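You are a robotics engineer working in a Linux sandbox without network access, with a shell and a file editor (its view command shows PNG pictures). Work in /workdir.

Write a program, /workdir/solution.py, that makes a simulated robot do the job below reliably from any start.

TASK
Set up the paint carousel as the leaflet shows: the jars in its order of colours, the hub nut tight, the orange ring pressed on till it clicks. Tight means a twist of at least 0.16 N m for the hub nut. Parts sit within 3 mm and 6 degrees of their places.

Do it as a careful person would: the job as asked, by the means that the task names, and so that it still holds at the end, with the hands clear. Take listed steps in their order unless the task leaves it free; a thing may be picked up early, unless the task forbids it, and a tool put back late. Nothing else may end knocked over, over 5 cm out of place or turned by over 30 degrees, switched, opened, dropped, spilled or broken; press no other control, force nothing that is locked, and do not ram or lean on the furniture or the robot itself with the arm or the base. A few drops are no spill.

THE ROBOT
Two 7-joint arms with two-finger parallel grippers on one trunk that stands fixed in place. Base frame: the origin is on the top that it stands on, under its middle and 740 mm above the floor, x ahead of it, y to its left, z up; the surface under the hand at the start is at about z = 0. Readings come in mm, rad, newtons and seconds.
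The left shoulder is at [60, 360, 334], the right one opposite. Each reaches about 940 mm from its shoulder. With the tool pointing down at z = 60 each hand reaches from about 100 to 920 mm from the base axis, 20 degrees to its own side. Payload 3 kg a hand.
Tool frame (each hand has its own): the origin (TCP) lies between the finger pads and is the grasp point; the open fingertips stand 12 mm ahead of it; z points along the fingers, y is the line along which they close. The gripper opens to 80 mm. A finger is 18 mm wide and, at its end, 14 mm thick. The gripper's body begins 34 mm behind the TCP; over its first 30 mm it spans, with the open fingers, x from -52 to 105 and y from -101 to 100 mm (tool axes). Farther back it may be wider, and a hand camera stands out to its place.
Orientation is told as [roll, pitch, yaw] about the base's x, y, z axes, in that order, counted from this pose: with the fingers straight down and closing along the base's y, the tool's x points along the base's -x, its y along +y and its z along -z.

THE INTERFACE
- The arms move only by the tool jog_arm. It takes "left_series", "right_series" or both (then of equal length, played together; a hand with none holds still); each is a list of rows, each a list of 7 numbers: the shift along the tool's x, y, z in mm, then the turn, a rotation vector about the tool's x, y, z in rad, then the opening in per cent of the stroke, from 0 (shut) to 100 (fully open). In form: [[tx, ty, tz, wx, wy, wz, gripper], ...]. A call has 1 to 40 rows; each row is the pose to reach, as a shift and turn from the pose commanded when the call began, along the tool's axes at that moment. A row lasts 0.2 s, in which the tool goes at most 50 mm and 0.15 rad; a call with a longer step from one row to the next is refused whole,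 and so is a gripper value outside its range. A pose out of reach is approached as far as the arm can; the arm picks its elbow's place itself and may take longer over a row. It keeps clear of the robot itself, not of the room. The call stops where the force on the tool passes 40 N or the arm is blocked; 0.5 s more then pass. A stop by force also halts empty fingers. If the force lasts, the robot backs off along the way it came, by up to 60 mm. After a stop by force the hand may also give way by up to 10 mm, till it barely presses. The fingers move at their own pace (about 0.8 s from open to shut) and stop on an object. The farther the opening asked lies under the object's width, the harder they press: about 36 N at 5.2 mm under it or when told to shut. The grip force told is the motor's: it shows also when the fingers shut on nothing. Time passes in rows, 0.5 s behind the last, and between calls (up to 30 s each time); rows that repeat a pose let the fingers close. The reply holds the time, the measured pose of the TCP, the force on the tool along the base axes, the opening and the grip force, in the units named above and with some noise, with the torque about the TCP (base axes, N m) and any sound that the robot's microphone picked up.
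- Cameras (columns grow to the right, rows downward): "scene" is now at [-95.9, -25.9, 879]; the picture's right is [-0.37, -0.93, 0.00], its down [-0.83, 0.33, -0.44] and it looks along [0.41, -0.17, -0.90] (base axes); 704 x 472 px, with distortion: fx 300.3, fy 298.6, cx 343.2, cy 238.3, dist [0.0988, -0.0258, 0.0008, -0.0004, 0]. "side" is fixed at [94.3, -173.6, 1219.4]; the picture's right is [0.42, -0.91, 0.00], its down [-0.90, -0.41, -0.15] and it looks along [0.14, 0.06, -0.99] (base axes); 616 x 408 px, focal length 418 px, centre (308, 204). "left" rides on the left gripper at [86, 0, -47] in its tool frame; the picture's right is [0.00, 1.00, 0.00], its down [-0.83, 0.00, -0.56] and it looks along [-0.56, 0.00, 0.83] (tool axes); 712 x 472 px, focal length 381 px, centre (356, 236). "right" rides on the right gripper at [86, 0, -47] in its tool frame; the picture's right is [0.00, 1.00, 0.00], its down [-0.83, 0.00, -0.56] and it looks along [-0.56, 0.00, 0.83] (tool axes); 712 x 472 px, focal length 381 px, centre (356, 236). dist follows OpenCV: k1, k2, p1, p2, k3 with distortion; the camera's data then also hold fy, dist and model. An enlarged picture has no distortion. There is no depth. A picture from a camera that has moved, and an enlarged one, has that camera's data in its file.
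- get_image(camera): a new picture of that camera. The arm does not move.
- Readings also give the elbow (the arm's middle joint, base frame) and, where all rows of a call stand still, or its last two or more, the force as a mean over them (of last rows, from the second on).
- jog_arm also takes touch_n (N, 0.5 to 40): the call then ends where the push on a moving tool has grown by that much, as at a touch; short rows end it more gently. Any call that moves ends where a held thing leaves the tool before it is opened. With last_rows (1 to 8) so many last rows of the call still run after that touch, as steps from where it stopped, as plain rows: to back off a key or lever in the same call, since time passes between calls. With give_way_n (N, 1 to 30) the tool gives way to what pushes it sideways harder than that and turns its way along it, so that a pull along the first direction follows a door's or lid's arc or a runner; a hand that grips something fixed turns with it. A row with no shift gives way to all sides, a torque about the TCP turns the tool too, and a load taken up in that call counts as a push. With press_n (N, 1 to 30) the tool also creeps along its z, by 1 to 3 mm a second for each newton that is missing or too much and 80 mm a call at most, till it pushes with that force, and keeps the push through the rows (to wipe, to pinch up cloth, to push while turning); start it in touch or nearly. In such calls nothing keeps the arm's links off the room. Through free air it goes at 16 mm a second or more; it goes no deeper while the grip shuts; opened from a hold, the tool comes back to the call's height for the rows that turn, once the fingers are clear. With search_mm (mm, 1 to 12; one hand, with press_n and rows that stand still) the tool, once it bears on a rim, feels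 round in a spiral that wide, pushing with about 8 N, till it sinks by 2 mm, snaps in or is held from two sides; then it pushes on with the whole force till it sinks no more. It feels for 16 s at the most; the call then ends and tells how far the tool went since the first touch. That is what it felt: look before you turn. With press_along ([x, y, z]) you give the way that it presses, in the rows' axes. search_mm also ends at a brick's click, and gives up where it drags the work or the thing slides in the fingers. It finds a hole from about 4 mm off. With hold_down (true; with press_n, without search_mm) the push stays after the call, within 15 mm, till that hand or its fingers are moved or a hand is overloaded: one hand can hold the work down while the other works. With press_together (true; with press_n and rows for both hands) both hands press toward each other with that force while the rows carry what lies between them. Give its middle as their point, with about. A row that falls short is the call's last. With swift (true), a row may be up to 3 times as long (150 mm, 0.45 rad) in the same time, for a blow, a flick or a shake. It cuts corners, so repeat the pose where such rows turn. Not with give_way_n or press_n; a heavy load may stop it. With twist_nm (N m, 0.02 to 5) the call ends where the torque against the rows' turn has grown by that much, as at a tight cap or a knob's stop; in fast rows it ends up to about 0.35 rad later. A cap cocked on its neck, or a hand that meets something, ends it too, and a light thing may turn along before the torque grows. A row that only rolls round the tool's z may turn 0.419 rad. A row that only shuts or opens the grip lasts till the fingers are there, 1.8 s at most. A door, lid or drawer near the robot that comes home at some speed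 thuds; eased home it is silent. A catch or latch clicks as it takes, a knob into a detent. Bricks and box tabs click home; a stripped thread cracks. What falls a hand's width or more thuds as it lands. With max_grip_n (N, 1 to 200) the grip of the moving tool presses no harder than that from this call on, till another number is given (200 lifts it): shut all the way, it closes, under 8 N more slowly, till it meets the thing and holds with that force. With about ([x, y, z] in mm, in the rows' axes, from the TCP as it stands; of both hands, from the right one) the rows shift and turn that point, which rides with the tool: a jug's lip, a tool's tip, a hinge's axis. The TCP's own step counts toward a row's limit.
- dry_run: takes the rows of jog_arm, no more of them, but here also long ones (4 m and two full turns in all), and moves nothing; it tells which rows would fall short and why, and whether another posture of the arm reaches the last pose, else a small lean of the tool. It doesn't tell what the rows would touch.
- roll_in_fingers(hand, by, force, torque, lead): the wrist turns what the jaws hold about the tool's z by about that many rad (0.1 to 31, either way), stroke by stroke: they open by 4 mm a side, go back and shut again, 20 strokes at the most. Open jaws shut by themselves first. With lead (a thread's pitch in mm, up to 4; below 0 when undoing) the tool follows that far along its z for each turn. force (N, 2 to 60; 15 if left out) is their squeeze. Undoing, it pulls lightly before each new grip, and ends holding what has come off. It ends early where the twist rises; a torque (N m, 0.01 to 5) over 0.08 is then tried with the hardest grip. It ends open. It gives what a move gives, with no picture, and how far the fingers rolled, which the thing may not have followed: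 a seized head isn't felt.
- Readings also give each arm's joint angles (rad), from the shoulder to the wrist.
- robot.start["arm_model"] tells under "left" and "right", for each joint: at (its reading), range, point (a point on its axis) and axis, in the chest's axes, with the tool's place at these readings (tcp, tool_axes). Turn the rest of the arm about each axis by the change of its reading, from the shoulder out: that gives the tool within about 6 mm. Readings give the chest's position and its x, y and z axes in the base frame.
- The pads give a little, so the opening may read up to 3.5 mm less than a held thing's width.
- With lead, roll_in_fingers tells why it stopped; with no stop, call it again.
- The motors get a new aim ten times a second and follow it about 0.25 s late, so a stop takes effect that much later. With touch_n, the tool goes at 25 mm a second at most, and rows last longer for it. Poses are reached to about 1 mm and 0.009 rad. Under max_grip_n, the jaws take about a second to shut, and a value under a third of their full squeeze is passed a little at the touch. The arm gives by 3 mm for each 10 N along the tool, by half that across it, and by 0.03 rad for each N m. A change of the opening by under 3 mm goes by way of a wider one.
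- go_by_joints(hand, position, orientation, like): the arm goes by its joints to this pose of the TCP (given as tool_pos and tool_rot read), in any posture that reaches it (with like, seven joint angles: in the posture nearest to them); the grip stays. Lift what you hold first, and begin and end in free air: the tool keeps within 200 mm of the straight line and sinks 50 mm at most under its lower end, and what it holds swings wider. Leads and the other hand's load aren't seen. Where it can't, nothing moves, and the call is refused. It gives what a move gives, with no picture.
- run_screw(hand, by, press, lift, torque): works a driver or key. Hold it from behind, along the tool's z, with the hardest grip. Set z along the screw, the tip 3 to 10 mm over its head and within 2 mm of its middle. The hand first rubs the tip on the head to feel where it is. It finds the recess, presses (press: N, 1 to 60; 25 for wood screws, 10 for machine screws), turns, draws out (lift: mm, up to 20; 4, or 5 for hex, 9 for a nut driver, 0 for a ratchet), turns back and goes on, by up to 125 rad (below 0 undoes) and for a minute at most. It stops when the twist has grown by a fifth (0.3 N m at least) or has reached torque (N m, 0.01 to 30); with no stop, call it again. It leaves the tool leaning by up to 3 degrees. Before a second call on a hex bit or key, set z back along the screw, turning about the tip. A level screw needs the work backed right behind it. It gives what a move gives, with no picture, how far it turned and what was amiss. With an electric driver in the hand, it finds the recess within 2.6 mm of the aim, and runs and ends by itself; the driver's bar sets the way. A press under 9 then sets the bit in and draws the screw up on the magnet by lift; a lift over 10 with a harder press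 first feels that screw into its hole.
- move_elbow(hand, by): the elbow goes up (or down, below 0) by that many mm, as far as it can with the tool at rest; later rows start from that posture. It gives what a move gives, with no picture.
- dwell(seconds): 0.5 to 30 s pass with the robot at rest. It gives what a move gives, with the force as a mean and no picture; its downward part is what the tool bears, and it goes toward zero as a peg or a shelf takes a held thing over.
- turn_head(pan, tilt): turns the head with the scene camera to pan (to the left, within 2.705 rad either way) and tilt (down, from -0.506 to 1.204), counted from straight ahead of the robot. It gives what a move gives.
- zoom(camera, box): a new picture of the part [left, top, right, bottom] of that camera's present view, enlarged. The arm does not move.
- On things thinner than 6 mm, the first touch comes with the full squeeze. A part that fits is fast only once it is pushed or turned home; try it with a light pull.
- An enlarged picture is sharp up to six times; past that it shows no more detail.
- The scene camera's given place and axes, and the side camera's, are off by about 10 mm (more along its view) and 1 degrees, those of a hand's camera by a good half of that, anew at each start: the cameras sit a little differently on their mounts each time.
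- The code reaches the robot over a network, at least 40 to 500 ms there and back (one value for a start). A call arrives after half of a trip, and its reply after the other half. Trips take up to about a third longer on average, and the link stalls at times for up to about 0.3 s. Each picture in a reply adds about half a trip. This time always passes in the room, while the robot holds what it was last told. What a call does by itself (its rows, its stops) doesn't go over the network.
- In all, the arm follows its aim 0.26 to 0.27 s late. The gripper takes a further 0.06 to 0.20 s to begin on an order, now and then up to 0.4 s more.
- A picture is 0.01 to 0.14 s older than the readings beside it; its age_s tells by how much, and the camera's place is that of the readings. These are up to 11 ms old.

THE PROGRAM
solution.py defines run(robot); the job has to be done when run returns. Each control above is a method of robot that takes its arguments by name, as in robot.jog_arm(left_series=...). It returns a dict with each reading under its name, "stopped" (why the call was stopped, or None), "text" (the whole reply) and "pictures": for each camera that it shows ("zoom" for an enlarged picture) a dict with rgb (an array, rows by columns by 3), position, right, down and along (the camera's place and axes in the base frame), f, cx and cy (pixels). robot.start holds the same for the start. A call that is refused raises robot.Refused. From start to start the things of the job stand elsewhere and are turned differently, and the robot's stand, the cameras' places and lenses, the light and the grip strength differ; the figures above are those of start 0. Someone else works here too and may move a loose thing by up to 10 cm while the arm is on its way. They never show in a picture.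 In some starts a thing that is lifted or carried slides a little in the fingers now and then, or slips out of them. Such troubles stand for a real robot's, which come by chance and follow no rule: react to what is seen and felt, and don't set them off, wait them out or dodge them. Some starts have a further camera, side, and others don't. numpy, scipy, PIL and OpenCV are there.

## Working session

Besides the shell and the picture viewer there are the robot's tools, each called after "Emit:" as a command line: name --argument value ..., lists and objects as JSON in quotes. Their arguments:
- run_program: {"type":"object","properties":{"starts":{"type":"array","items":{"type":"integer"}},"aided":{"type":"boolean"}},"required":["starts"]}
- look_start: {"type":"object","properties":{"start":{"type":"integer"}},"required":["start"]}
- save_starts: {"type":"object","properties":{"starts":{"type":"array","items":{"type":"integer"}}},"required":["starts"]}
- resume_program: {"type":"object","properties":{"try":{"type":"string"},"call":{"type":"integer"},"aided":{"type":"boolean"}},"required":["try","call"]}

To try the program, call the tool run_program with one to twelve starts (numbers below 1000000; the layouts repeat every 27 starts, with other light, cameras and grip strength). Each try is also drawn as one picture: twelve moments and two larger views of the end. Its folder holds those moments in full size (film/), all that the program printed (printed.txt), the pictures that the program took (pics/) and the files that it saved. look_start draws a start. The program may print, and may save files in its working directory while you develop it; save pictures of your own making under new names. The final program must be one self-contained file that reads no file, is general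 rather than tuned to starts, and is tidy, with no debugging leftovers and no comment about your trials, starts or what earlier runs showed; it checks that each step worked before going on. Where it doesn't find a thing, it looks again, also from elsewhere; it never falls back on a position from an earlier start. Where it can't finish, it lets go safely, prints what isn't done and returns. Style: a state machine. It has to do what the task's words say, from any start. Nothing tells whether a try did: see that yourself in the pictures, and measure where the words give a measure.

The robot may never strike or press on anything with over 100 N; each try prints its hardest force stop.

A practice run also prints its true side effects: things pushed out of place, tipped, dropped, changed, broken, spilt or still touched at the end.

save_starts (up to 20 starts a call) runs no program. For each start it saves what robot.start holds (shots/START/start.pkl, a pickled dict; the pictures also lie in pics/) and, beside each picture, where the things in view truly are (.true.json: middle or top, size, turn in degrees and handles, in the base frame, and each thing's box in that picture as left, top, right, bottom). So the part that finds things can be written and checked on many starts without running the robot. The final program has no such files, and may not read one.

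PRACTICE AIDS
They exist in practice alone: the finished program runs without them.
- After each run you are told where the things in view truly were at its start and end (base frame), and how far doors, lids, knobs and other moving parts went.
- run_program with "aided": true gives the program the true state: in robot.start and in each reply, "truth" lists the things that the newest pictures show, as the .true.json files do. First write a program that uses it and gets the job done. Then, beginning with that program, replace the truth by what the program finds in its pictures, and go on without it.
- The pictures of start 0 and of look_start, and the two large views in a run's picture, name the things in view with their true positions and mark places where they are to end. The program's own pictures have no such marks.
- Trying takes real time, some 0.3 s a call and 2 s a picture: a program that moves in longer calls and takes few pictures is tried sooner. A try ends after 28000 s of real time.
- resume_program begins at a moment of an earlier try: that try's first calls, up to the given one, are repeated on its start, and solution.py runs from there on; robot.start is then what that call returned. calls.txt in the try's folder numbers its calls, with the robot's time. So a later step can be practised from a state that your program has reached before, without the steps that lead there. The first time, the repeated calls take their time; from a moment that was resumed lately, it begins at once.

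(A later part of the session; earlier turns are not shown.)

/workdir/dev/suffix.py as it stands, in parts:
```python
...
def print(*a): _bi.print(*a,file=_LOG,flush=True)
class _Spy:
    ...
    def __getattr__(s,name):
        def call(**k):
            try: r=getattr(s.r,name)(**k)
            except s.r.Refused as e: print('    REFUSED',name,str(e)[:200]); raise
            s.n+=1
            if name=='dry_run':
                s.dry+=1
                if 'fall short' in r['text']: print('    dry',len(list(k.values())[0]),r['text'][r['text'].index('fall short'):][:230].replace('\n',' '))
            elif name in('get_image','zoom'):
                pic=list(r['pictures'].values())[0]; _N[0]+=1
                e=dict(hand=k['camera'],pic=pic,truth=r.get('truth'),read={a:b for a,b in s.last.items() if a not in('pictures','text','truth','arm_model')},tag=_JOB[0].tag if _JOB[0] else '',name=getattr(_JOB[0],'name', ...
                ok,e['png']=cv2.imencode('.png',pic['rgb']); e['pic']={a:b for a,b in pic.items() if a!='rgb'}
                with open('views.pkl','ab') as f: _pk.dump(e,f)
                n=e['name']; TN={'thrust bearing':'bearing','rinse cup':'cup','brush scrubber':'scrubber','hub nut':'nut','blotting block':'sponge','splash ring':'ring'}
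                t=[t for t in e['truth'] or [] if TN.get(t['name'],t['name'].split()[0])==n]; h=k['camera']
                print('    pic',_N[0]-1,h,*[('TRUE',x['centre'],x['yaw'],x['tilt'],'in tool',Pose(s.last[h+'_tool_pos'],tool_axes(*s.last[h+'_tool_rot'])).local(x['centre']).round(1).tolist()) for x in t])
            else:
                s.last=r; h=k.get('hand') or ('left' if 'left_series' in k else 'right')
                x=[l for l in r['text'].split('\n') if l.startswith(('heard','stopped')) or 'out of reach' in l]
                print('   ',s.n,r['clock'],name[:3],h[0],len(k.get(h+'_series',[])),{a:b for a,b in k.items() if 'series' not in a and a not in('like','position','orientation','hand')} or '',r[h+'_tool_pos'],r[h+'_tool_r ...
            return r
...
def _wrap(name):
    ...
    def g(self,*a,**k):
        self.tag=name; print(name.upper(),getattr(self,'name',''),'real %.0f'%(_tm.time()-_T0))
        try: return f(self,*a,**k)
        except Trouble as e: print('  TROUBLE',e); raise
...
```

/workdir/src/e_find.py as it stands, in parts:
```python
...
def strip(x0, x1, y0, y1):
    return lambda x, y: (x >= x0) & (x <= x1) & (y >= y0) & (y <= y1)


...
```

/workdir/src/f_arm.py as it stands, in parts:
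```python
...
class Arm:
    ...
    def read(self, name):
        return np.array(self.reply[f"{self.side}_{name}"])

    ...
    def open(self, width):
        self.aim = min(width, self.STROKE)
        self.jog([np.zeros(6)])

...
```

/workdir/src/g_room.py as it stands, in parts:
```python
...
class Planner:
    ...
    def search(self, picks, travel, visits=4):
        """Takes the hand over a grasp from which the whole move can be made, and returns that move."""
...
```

```bash
cd /workdir; du -sh runs/028_start8/* runs; df -h /workdir | tail -1; head -1000 runs/028_start8/log.txt > /tmp/l8 && mv /tmp/l8 runs/028_start8/log.txt; sed -n 715,765p runs/028_start8/log.txt | cut -c1-250
python3 - <<'E'
p='/workdir/dev/suffix.py'; s=open(p).read()
s=s.replace("        def call(**k):\n","        def call(**k):\n            if _tm.time()-_T0>2700: raise RuntimeError('WATCHDOG')\n")
s=s.replace("        self.tag=name;","        if _tm.time()-_T0>2700: raise RuntimeError('WATCHDOG')\n        self.tag=name;")
open(p,'w').write(s)
E
```

```text
13M	runs/028_start8/log.txt
34M	runs/028_start8/pics
0	runs/028_start8/printed.txt
80K	runs/028_start8/solution.py
32M	runs/028_start8/views.pkl
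1.3G	runs
/dev/vda        252G  2.9G   79G   4% /
    580 783.9 jog l 1  [396.3, -203.5, 96.7] [0.005, 0.007, -2.339] F [-0.3, -0.9, -0.4] Mz 0.04 o 47.7 q3 0.145
    581 785.7 jog l 6  [395.8, -203.9, 159.5] [0.003, 0.007, -2.339] F [0.4, 0.1, 0.5] Mz 0.02 o 47.7 q3 0.169
VERIFY blue real 915
    pic 65 left ('TRUE', [396.0, -204.0, 83.0], -110.0, 1, 'in tool', [-0.5, -0.0, 76.5])
   carousel 0.10 deg q 0.66 n 555
   recognise blue [ 395.02 -205.72   62.  ] [-0.68 -1.64  0.  ] 0.000 q 0.59 n 83 [-0.48 -0.3   0.66] 1.9060019
CHOOSE blue real 916
PLAN purple real 916
   offers 0.0  [('left', 4, np.float64(12.0)), ('right', 4, np.float64(9.0))]
    584 788.4 jog l 3  [396.8, -203.5, 183.1] [0.005, 0.007, -2.339] F [-0.4, 1.0, -0.1] Mz -0.01 o 47.7 q3 0.178
    585 792.8 go_ l 0  [300.5, 779.9, 410.1] [0.004, -0.001, 1.052] F [-0.9, -0.2, -0.3] Mz 0.03 o 47.7 q3 -0.052
    dry 1 fall short: row 1 (row 1: the arm would meet the robot's body; short by 660.0 mm and 0.349 rad; another posture of the arm reaches the last pose)
    dry 1 fall short: row 1 (row 1: the arm would meet the robot's body; short by 583.0 mm and 0.314 rad; no clear posture reaches the last pose from here; it does with the tool turned by [0.262, 0.0, 0.0] rad about the base axes)
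    dry 1 fall short: row 1 (row 1: the arm would meet the robot's body; short by 524.0 mm and 0.297 rad; another posture of the arm reaches the last pose)
    590 799.0 go_ r 0  [131.0, 86.4, 185.1] [0.0, -0.002, -1.571] F [-0.8, -0.3, -0.3] Mz 0.01 o 47.9 q3 0.314
    dry 2 fall short: row 1 (row 1: the arm would meet the robot's body; short by 54.0 mm and 0.0 rad; another posture of the arm reaches the last pose)
    dry 1 fall short: row 1 (row 1: the arm would meet the robot's body; short by 29.0 mm and 0.087 rad; another posture of the arm reaches the last pose)
    dry 1 fall short: row 1 (row 1: the arm would meet the robot's body; short by 41.0 mm and 0.209 rad; another posture of the arm reaches the last pose)
    REFUSED go_by_joints it found no way there; nothing moved
    dry 1 fall short: row 1 (row 1: the arm would meet the robot's body; short by 41.0 mm and 0.209 rad; another posture of the arm reaches the last pose)
    595 802.0 go_ r 0  [411.2, -63.0, 230.2] [0.0, -0.005, -2.287] F [-0.6, 0.1, 0.4] Mz 0.0 o 47.9 q3 -0.016
    596 804.6 go_ r 0  [411.9, -63.9, 230.1] [0.004, -0.002, -3.03] F [-0.3, -0.2, -0.1] Mz -0.03 o 47.9 q3 0.031
    REFUSED go_by_joints it found no way there; nothing moved
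    dry 5 fall short: row 5 (row 5: the arm would meet the robot's body; short by 23.0 mm and 0.052 rad; another posture of the arm reaches the last pose)
    599 807.1 go_ r 0  [130.6, 86.9, 184.7] [0.002, -0.004, -2.098] F [-0.2, 0.4, -0.7] Mz 0.01 o 47.9 q3 0.175
    dry 2 fall short: row 1 (row 1: the arm would meet the robot's body; short by 45.0 mm and 0.0 rad; another posture of the arm reaches the last pose)
    dry 1 fall short: row 1 (row 1: the arm would meet the robot's body; short by 11.0 mm and 0.017 rad; another posture of the arm reaches the last pose)
    dry 1 fall short: row 1 (row 1: the arm would meet the robot's body; short by 38.0 mm and 0.105 rad; no clear posture reaches the last pose from here; it does with the tool turned by [0.227, 0.14, 0.0] rad about the base axes)
    604 808.9 go_ r 0  [131.0, 86.9, 184.8] [0.0, -0.004, -1.829] F [-0.4, -0.5, -0.5] Mz 0.03 o 47.9 q3 0.175
    dry 2 fall short: row 1 (row 1: the arm would meet the robot's body; short by 54.0 mm and 0.0 rad; another posture of the arm reaches the last pose)
    dry 1 fall short: row 1 (row 1: the arm would meet the robot's body; short by 11.0 mm and 0.035 rad; another posture of the arm reaches the last pose)
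    dry 1 fall short: row 1 (row 1: the arm would meet the robot's body; short by 43.0 mm and 0.209 rad; no clear posture reaches the last pose from here; it does with the tool turned by [-0.07, 0.262, 0.0] rad about the base axes)
    REFUSED go_by_joints it found no way there; nothing moved
    610 812.5 jog r 6  [24.4, 176.5, 186.0] [0.0, 0.002, -1.309] F [-0.5, 0.0, -0.1] Mz -0.02 o 47.9 q3 0.789
    dry 1 fall short: row 1 (row 1: joint 7 at its end (1 is at the shoulder); short by 350.0 mm and 1.955 rad; another posture of the arm reaches the last pose)
    dry 1 fall short: row 1 (row 1: joint 2, 7 at its end (1 is at the shoulder); short by 323.0 mm and 1.466 rad; another posture of the arm reaches the last pose)
  TROUBLE the right arm has no way to its rest
purple: the right arm has no way to its rest
RECOVER purple real 939
    614 815.1 jog r 1  [24.6, 176.5, 186.1] [0.0, 0.004, -1.311] F [0.0, -0.3, 0.2] Mz 0.01 o 59.9 q3 0.789
SEARCH purple real 940
    dry 1 fall short: row 1 (row 1: joint 2, 7 at its end (1 is at the shoulder); short by 79.0 mm and 1.728 rad; another posture of the arm reaches the last pose)
    dry 1 fall short: row 1 (row 1: joint 2, 7 at its end (1 is at the shoulder); short by 46.0 mm and 0.698 rad; another posture of the arm reaches the last pose)
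    REFUSED go_by_joints it found no way there; nothing moved
    619 818.6 jog r 5  [30.4, 105.0, 267.4] [0.004, 0.351, -1.571] F [0.9, -1.0, -0.9] Mz -0.02 o 59.9 q3 2.08
    620 819.9 jog r 1  [30.3, 104.7, 267.4] [0.004, 0.352, -1.571] F [0.0, -0.4, 0.0] Mz -0.02 o 80.2 q3 2.082
    pic 66 right ('TRUE', [31.0, 87.0, 21.0], -169.0, 0, 'in tool', [-101.6, -0.2, 225.2])
    dry 1 fall short: row 1 (row 1: the arm would meet the robot's body; short by 27.0 mm and 2.164 rad; another posture of the arm reaches the last pose)
    623 825.1 go_ r 0  [411.5, -63.4, 267.2] [0.002, 0.354, -2.503] F [-0.4, 0.7, -0.9] Mz 0.02 o 80.2 q3 -0.281
    624 830.4 go_ r 0  [411.8, -64.2, 267.5] [0.002, 0.351, 0.093] F [-0.3, -0.2, -0.3] Mz -0.01 o 80.2 q3 -0.038
    625 833.1 go_ r 0  [22.5, 72.8, 265.6] [0.004, 0.345, 1.051] F [-0.1, -0.2, -0.7] Mz -0.02 o 80.2 q3 -0.133
```

```bash
cd /workdir; for s in 1 2 3 5 6 7 8 9; do echo "== $s"; python3 - $s <<'E'
import sys,re
L=open(f'/workdir/runs/028_start{sys.argv[1]}/log.txt').read().split('\n'); st=None; g=None
import numpy as np
n=0
for l in L:
    if l[:1].isupper(): st=l.split()[:2]
    m=re.search(r"TRUE', (\[.*?\]), (\S+), (\S+), 'in tool', (\[.*?\])",l)
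    if m and st[0]=='GRASP': g=(np.array(eval(m[4])),float(m[3]))
    if st and st[0]=='CARRY' and l.startswith('CARRY'): n+=1
    if st and st[0]=='ALIGN':
        if m and g is not None: d=np.array(eval(m[4]))-g[0]; t=float(m[3]); show=np.abs(d).max()>1.6 or t>1.5
        elif l.strip().startswith('pic'): d=None; show=False
        if l.strip().startswith('slid'):
            v=np.array(re.search(r'\[(.*?)\]',l)[1].split(),float)
            if show or np.abs(v).max()>1: print('  ',st[1],'true',None if d is None else (d.round(1).tolist(),t),re.sub(r'np.float64\(([\d.]{4})\d*\)',r'\1',l.strip()))
    if 'left the tool' in l and 'jog' in l: print('   SLIP',st[1],re.search(r'\[.*?\]',l)[0],'thud' in l,re.search(r'row \d+',l)[0])
print('   carries',n)
E
done
```

```text
== 1
   grey true ([0.4, -0.6, 0.3], 0.0) slid [ 0.    0.   -1.28] [ 0. -0. -0.] (0.69, 36)
   carries 25
== 2
   red true ([-0.2, 0.8, -0.3], 0.0) slid [-0.    0.   -1.56] [-0.  0.  0.] (0.58, 51)
   orange true ([-0.1, 0.2, -0.4], 0.0) slid [0.   0.   1.65] [-0.  0. -0.] (0.58, 58)
   purple true ([-0.5, 0.1, 0.3], 0.0) slid [0.   0.   2.49] [ 0. -0.  0.] (0.70, 37)
   grey true ([-0.4, -0.1, -0.2], 0.0) slid [ 0.   -0.    1.64] [ 0.  0. -0.] (0.58, 58)
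   white true ([-0.8, -0.6, 0.1], 0.0) slid [0.  0.  1.2] [ 0.  0. -0.] (0.71, 52)
   carries 22
== 3
   nut true None slid [0.   0.   4.02] [-0. -0. -0.] (0.66, 83)
   SLIP turntable [326.3, -449.8, 192.7] False row 7
   SLIP nut [521.1, 321.1, 79.8] False row 5
   nut true None slid [ 0.   -0.    3.49] [-0.  0. -0.] (0.57, 77)
   carries 11
== 5
   SLIP nut [480.4, 380.9, 81.5] True row 32
   nut true None slid [ 0.    0.   -1.65] [ 0.  0. -0.] (0.51, 87)
   carries 10
== 6
   SLIP orange [438.2, -63.0, 187.1] True row 10
   SLIP teal [188.1, 224.0, 91.5] False row 5
   SLIP purple [303.4, 110.1, 96.0] False row 5
   SLIP brown [570.9, 114.7, 97.5] False row 5
   SLIP brown [456.1, 6.8, 187.7] True row 10
   SLIP cup [403.7, 66.4, 187.8] True row 12
   carries 27
== 7
   sponge true None slid [-0.    0.    1.72] [ 0. -0.  0.] (0.66, 86)
   yellow true ([-0.4, 0.1, -0.5], 0.0) slid [-0.    0.    1.36] [-0.  0. -0.] (0.63, 63)
   green true ([0.4, -0.1, -0.7], 0.0) slid [ 0.   -0.   -1.38] [-0.  0. -0.] (0.48, 60)
   carries 23
== 8
   green true ([0.1, 0.6, 0.0], 0.0) slid [0.   0.   1.45] [-0.  0.  0.] (0.65, 64)
   teal true ([-0.6, -0.3, 0.0], 1.0) slid [ 0.  -0.   1.7] [ 0. -0. -0.] (0.61, 62)
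   carries 14
== 9
   black true ([-0.2, 0.0, 0.3], 1.0) slid [-0.  -0.   1.9] [ 0. -0. -0.] (0.57, 61)
   carries 21
```

```bash
cd /workdir && wc -l src/*.py dev/*.py && cat build.sh && cat src/a_head.py src/b_geom.py src/c_kit.py
```

```text
    14 src/a_head.py
   234 src/b_geom.py
    76 src/c_kit.py
   202 src/d_vision.py
   287 src/e_find.py
   172 src/f_arm.py
   257 src/g_room.py
   482 src/h_job.py
    49 dev/base0.py
    23 dev/e1.py
    17 dev/e2.py
    17 dev/e3.py
    28 dev/e4.py
     8 dev/e5.py
    39 dev/e6.py
    26 dev/e7.py
    20 dev/e8.py
     7 dev/e9.py
    38 dev/fitbase.py
    57 dev/fitparts.py
    53 dev/kin0.py
    36 dev/lib.py
    27 dev/man0.py
    14 dev/mont.py
    24 dev/selfc.py
    48 dev/suffix.py
    10 dev/tr.py
    76 dev/vis0.py
  2341 total
#!/bin/sh
cd /workdir
if [ "$1" = final ]; then cat src/*.py | grep -v '# dev$' > solution.py; else cat src/*.py dev/suffix.py > solution.py; fi
python3 -m py_compile solution.py
"""Sets up the paint carousel as its leaflet shows.

Lengths are in mm, angles in rad, forces in N; poses are in the robot's base frame
unless said otherwise. The job is the state machine `Job` at the end of the file.
"""
import itertools
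import re
from collections import Counter, namedtuple

import cv2
import numpy as np
from scipy.optimize import least_squares, linear_sum_assignment
from scipy.spatial.transform import Rotation


# ---------------------------------------------------------------- geometry

UP = np.array([0.0, 0.0, 1.0])
LEVEL = np.eye(3)
FINGERS_DOWN = np.diag([-1.0, 1.0, -1.0])


def wrap(angle, middle=0.0):
    return (angle - middle + np.pi) % (2 * np.pi) - np.pi + middle


def norm(v):
    return np.linalg.norm(v, axis=-1)


def unit(v):
    return v / np.maximum(norm(v), 1e-9)[..., None]


def heading(angle):
    """The level unit vector at that angle from the x axis."""
    return np.stack([np.cos(angle), np.sin(angle), np.zeros_like(angle)], -1)


def bearing_of(v):
    return np.arctan2(v[..., 1], v[..., 0])


def turned(rotvec):
    return Rotation.from_rotvec(rotvec).as_matrix()


def rotvec_of(axes):
    return Rotation.from_matrix(axes).as_rotvec()


def spun(yaw):
    return turned(yaw * UP)


def tool_axes(roll, pitch, yaw):
    return Rotation.from_euler("xyz", [roll, pitch, yaw]).as_matrix() @ FINGERS_DOWN


def tool_angles(axes):
    return Rotation.from_matrix(axes @ FINGERS_DOWN).as_euler("xyz")


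class Pose:
    """A place p and axes R (as columns); a * b is b taken in the frame of a."""

    def __init__(self, p, R=LEVEL):
        self.p, self.R = np.array(p, float), R

    def __mul__(self, other):
        return Pose(self.world(other.p), self.R @ other.R)

    def world(self, points):
        return np.asarray(points, float) @ self.R.T + self.p

    def local(self, points):
        return (np.asarray(points, float) - self.p) @ self.R

    def inverse(self):
        return Pose(-self.p @ self.R, self.R.T)

    def shifted(self, by):
        return Pose(self.p + by, self.R)

    def at_height(self, z):
        return Pose([self.p[0], self.p[1], z], self.R)

    @property
    def yaw(self):
        return bearing_of(self.R[:, 0])

    @property
    def lean(self):
        """The angle between its z axis and straight up."""
        return np.arccos(np.clip(self.R[2, 2], -1, 1))


def circle(radius, z, centre=(0, 0), count=48):
    """Points and tangents of a level circle."""
    a = np.arange(count) * 2 * np.pi / count
    return radius * heading(a) + [centre[0], centre[1], z], heading(a + np.pi / 2)


def segment(a, b, count):
    """Points and tangents of a straight edge, without its ends."""
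    a, b = np.asarray(a, float), np.asarray(b, float)
    along = np.linspace(0.1, 0.9, count)[:, None]
    return a + along * (b - a), np.tile(unit(b - a), (count, 1))


def joined(curves):
    return tuple(np.concatenate(column) for column in zip(*curves))


class Cylinder:
    """An upright round solid; its radius may grow to `top_radius`. With `face` the edge
    between its top and its wall shows too."""

    def __init__(self, radius, z0, z1, centre=(0, 0), top_radius=None, face=False):
        self.radii, self.face = (radius, top_radius or radius), face
        self.centre = np.array([centre[0], centre[1], (z0 + z1) / 2])
        self.half = np.array([max(self.radii), max(self.radii), (z1 - z0) / 2])

    def distance(self, points):
        d = points - self.centre
        across = np.hypot(d[..., 0], d[..., 1]) - self.half[0]
        along = np.abs(d[..., 2]) - self.half[2]
        outside = np.hypot(np.maximum(across, 0), np.maximum(along, 0))
        return outside + np.minimum(np.maximum(across, along), 0)

    def hides(self, points, eye):
        p, d = points - self.centre, eye - points + 1e-7
        a = d[:, 0] ** 2 + d[:, 1] ** 2
        b = (p[:, 0] * d[:, 0] + p[:, 1] * d[:, 1]) / a
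        c = (p[:, 0] ** 2 + p[:, 1] ** 2 - (min(self.radii) - 0.5) ** 2) / a
        root = np.sqrt(np.maximum(b * b - c, 0))
        caps = (np.array([[-1], [1]]) * (self.half[2] - 0.5) - p[:, 2]) / d[:, 2]
        enter = np.maximum(np.maximum(-b - root, caps.min(0)), 0)
        return enter < np.minimum(np.minimum(-b + root, caps.max(0)), 1)

    def contour(self, eye):
        """Points and tangents of the outline that is seen from `eye`."""
        e, half, curves = eye - self.centre, self.half[2], []
        for radius, side in zip(self.radii, (-1, 1)):
            points, tangents = circle(radius, side * half, count=int(24 + radius))
            wall_seen = ((e - points)[:, :2] * points[:, :2]).sum(1) > 0
            rim = wall_seen != (side * e[2] > half)
            curves.append((points[rim], tangents[rim]))
            if self.face and side * e[2] > half:
                curves.append((points[~rim] * [0.98, 0.98, 1], tangents[~rim]))
        if norm(e[:2]) > 1.5 * self.half[0]:
            spread = np.arccos(self.half[0] / norm(e[:2]))
            for side in heading(bearing_of(e) + np.array([-spread, spread])):
                ends = self.radii[0] * side - half * UP, self.radii[1] * side + half * UP
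                curves.append(segment(*ends, int(2 + half / 2)))
        points, tangents = joined(curves)
        return points + self.centre, tangents

    def skin(self):
        levels = zip(self.radii, self.centre[2] + self.half[2] * np.array([-1, 1]))
        return joined(circle(r, z, self.centre, int(10 + r / 3)) for r, z in levels)[0]


class Box:
    """A solid box from corner `low` to corner `high`, its top edges rounded by `fillet`.
    With `face` all edges of its top show."""

    def __init__(self, low, high, fillet=0.0, face=False):
        self.centre = (np.array(low, float) + high) / 2
        self.half = np.abs(np.array(high, float) - low) / 2
        self.fillet, self.face = fillet, face

    def distance(self, points):
        d = np.abs(points - self.centre) - self.half
        return norm(np.maximum(d, 0)) + np.minimum(d.max(-1), 0)

    def hides(self, points, eye):
        half = self.half - 0.5 - 0.4 * self.fillet
        walls = (np.array([-half, half])[:, None] - (points - self.centre)) / (eye - points + 1e-7)
        return np.maximum(walls.min(0).max(1), 0) < np.minimum(walls.max(0).min(1), 1)

    def contour(self, eye):
        """Points and tangents of the outline that is seen from `eye`."""
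        e, curves = eye - self.centre, [(np.zeros((0, 3)), np.zeros((0, 3)))]
        for (i, j), si, sj in itertools.product(((0, 1), (0, 2), (1, 2)), (-1, 1), (-1, 1)):
            seen = si * e[i] > self.half[i], sj * e[j] > self.half[j]
            outline = seen[0] != seen[1]
            if not (outline or self.face and j == 2 and all(seen)):
                continue
            k, outward = 3 - i - j, si * LEVEL[i] + sj * LEVEL[j]
            middle, arm = outward * self.half, LEVEL[k] * self.half[k]
            points, tangents = segment(middle - arm, middle + arm, int(2 + 2.5 * self.half[k] ** 0.5))
            if not outline:
                points -= 0.3 * self.fillet * outward
            elif outward[2] >= 0:
                normals = unit(np.cross(tangents, e - points))
                points += self.fillet * (normals * np.sign(normals @ outward)[:, None] - outward)
            curves.append((points, tangents))
        points, tangents = joined(curves)
        return points + self.centre, tangents

    def skin(self, step=14.0):
        lines = [np.linspace(-h, h, int(2 * h / step) + 2) for h in self.half]
        grid = np.stack(np.meshgrid(*lines), -1).reshape(-1, 3)
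        return grid[(np.abs(grid) > self.half - 1e-6).any(1)] + self.centre


class Shape:
    """Solids, and the marks (holes, dots, rims) on their upper faces."""

    def __init__(self, solids, marks=(), bulk=None):
        self.solids, self.marks, self.bulk = solids, list(marks), bulk or solids
        self.skin = np.concatenate([solid.skin() for solid in self.bulk])
        self.height = self.skin[:, 2].max()
        self.radius = norm(self.skin[:, :2]).max()

    def distance(self, points):
        return np.min([solid.distance(points) for solid in self.bulk], 0)

    def hides(self, points, eye):
        return np.any([solid.hides(points, eye) for solid in self.solids], 0)

    def edges(self, eye):
        marks = [mark for mark in self.marks if eye[2] > mark[0][0, 2] + 10]
        points, tangents = joined([solid.contour(eye) for solid in self.solids] + marks)
        seen = ~self.hides(points, eye)
        return points[seen], tangents[seen]


class Body:
    """A shape at a pose."""

    def __init__(self, shape, pose):
        self.shape, self.pose = shape, pose

    def distance(self, points):
        return self.shape.distance(self.pose.local(points))

    def hides(self, points, eye):
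        return self.shape.hides(self.pose.local(points), self.pose.local(eye))

    def skin(self):
        return self.pose.world(self.shape.skin)

    @property
    def middle(self):
        return self.pose.world(self.shape.height / 2 * UP)


# ---------------------------------------------------------------- the kit
# The base's frame: origin under the shaft, x away from its front, y to its left.
# The turntable's frame: x toward the red dot.

JARS = ("red", "orange", "yellow", "green", "teal", "blue", "purple", "pink",
        "brown", "black", "grey", "white")  # anticlockwise from the red dot
STEPS = ("bearing", "turntable", "nut") + JARS + ("sponge", "cup", "scrubber", "ring")

SOCKETS = 88.0 * heading(np.arange(12) * np.pi / 6) + 5 * UP
DOTS = 54.6 * heading(np.arange(4) * np.pi / 2) + 5 * UP
DOT_COLOURS = JARS[::3]
CUP_HOLDER, SPONGE_HOLDER = np.array([-35.0, -175.0, 5.0]), np.array([40.0, -175.0, 5.0])

BASE = Shape(
    [Box((-74.2, -214, 0), (74.2, 74, 5.6)), Box((-54.8, -54.8, 5.6), (54.8, 54.8, 44.8), 3.2),
     Cylinder(30.5, 5.6, 21, CUP_HOLDER), Box((17, -205, 5.6), (63, -145, 13.6)),
     Cylinder(12.2, 44.8, 49.6), Cylinder(4, 49.6, 100)])
TURNTABLE = Shape(
    [Cylinder(113, 0, 5), Cylinder(20, 5, 32)],
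    [circle(r, 16, socket, 12) for socket in SOCKETS for r in (17.6, 21.1)]
    + [circle(8.2, 5, dot, 12) for dot in DOTS],
    bulk=[Cylinder(113, 0, 16), Cylinder(20, 0, 32)])
JAR = Shape([Cylinder(16.3, 0, 42, top_radius=17.7, face=True)])
SHAPES = dict(
    dict.fromkeys(JARS, JAR),
    turntable=TURNTABLE,
    bearing=Shape([Cylinder(24, 0, 12, face=True)], [circle(13, 12, count=24)]),
    nut=Shape([Cylinder(10, 0, 5.5), Cylinder(16, 5.5, 18, face=True)], [circle(5, 18, count=12)]),
    sponge=Shape([Box((-25, -18, 0), (25, 18, 26), 2.0, face=True)]),
    cup=Shape([Cylinder(25, 0, 56, top_radius=26.7)], [circle(23.7, 56, count=24)]),
    scrubber=Shape([Cylinder(19.6, 0, 5), Cylinder(6, 5, 48, face=True)],
                   bulk=[Cylinder(19.6, 0, 14), Cylinder(7, 0, 48)]),
    ring=Shape([Cylinder(30, 0, 14, face=True)], [circle(16, 14, count=24)]))

# Where the parts end, in the base's frame.
PLACES = dict(bearing=Pose(45 * UP), turntable=Pose(57 * UP, spun(np.pi)), nut=Pose(89 * UP),
              sponge=Pose(SPONGE_HOLDER, spun(np.pi / 2)), cup=Pose(CUP_HOLDER),
              scrubber=Pose(CUP_HOLDER + 4 * UP), ring=Pose(CUP_HOLDER + 46 * UP))

# How a part is held: the tool's height over its foot, its width there, the squeeze,
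# the opening on the way to it and the opening that lets it go.
Grip = namedtuple("Grip", "height width force wide loose")
GRIPS = dict(bearing=Grip(17, 47.5, 25, 72, 62), turntable=Grip(22, 39.8, 200, 64, 54),
             nut=Grip(18, 31, 25, 56, 46), jar=Grip(34, 34.6, 20, 60, 48),
             sponge=Grip(25, 35.6, 10, 60, 48), cup=Grip(46, 52.4, 18, 76, 66),
             scrubber=Grip(46, 11.2, 30, 36, 26), ring=Grip(14.5, 59, 30, 80, 74))

# The hand cannot follow these parts all the way down; it lets them go that much over their places.
DROPS = dict(bearing=6.0, scrubber=19.0)
LIKENESS = dict(turntable=1, sponge=2)  # in how many turns a part fits its place; round ones in any
THREAD_PITCH = 1.5
TIGHT = 0.3  # N m; well over the 0.16 that is asked, as the reading is noisy

# The two cards stand on their lower edge (y along it) and lean back.
CARDS = ((418, 305, 0.56), (243, 243, 0.51))  # width, height, lean

# The tones of the upper faces (see `View`).
NEUTRAL = np.float32([-0.11, 0.24])
TONES = dict(
    red=(-1.08, 1.0, 0.17), orange=(-0.4, 0.54, -0.54), yellow=(0.12, 0.04, -0.82), green=(-0.31, -0.72, -0.32),
    teal=(-0.26, -0.96, 0.29), blue=(-0.7, -0.51, 0.85), purple=(-0.77, 0.23, 0.87), pink=(-0.25, 0.38, 0.43),
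    brown=(-0.76, 0.22, -0.07), black=(-1.03, -0.11, 0.25), grey=(-0.23, -0.12, 0.25), white=(0.29, -0.11, 0.22),
    bearing=(0.0, -0.11, 0.22), nut=(-0.6, 0.17, -0.89), sponge=(0.1, 0.0, -0.53), cup=(-0.9, -0.85, 0.32),
    scrubber=(-1.15, 0.24, 1.0), ring=(-0.36, 0.48, -0.55))
METAL = ("bearing", "nut")


def tone_gap(tones, name):
    """How unlike a part these tones are; up to about 3 is alike. A gleam may wash a colour out."""
    light, chroma = TONES[name][0], np.float32(TONES[name][1:]) - NEUTRAL
    strength, hue = norm(chroma), unit(chroma + np.float32(1e-6))
    off = tones[..., 1:] - NEUTRAL - chroma
    return np.sqrt(((tones[..., 0] - light) / (0.5 if name in METAL else 0.2)) ** 2
                   + (off @ hue / (0.05 + 0.2 * strength)) ** 2
                   + (off @ (hue[::-1] * np.float32([1, -1])) / (0.05 + 0.07 * strength)) ** 2)
```

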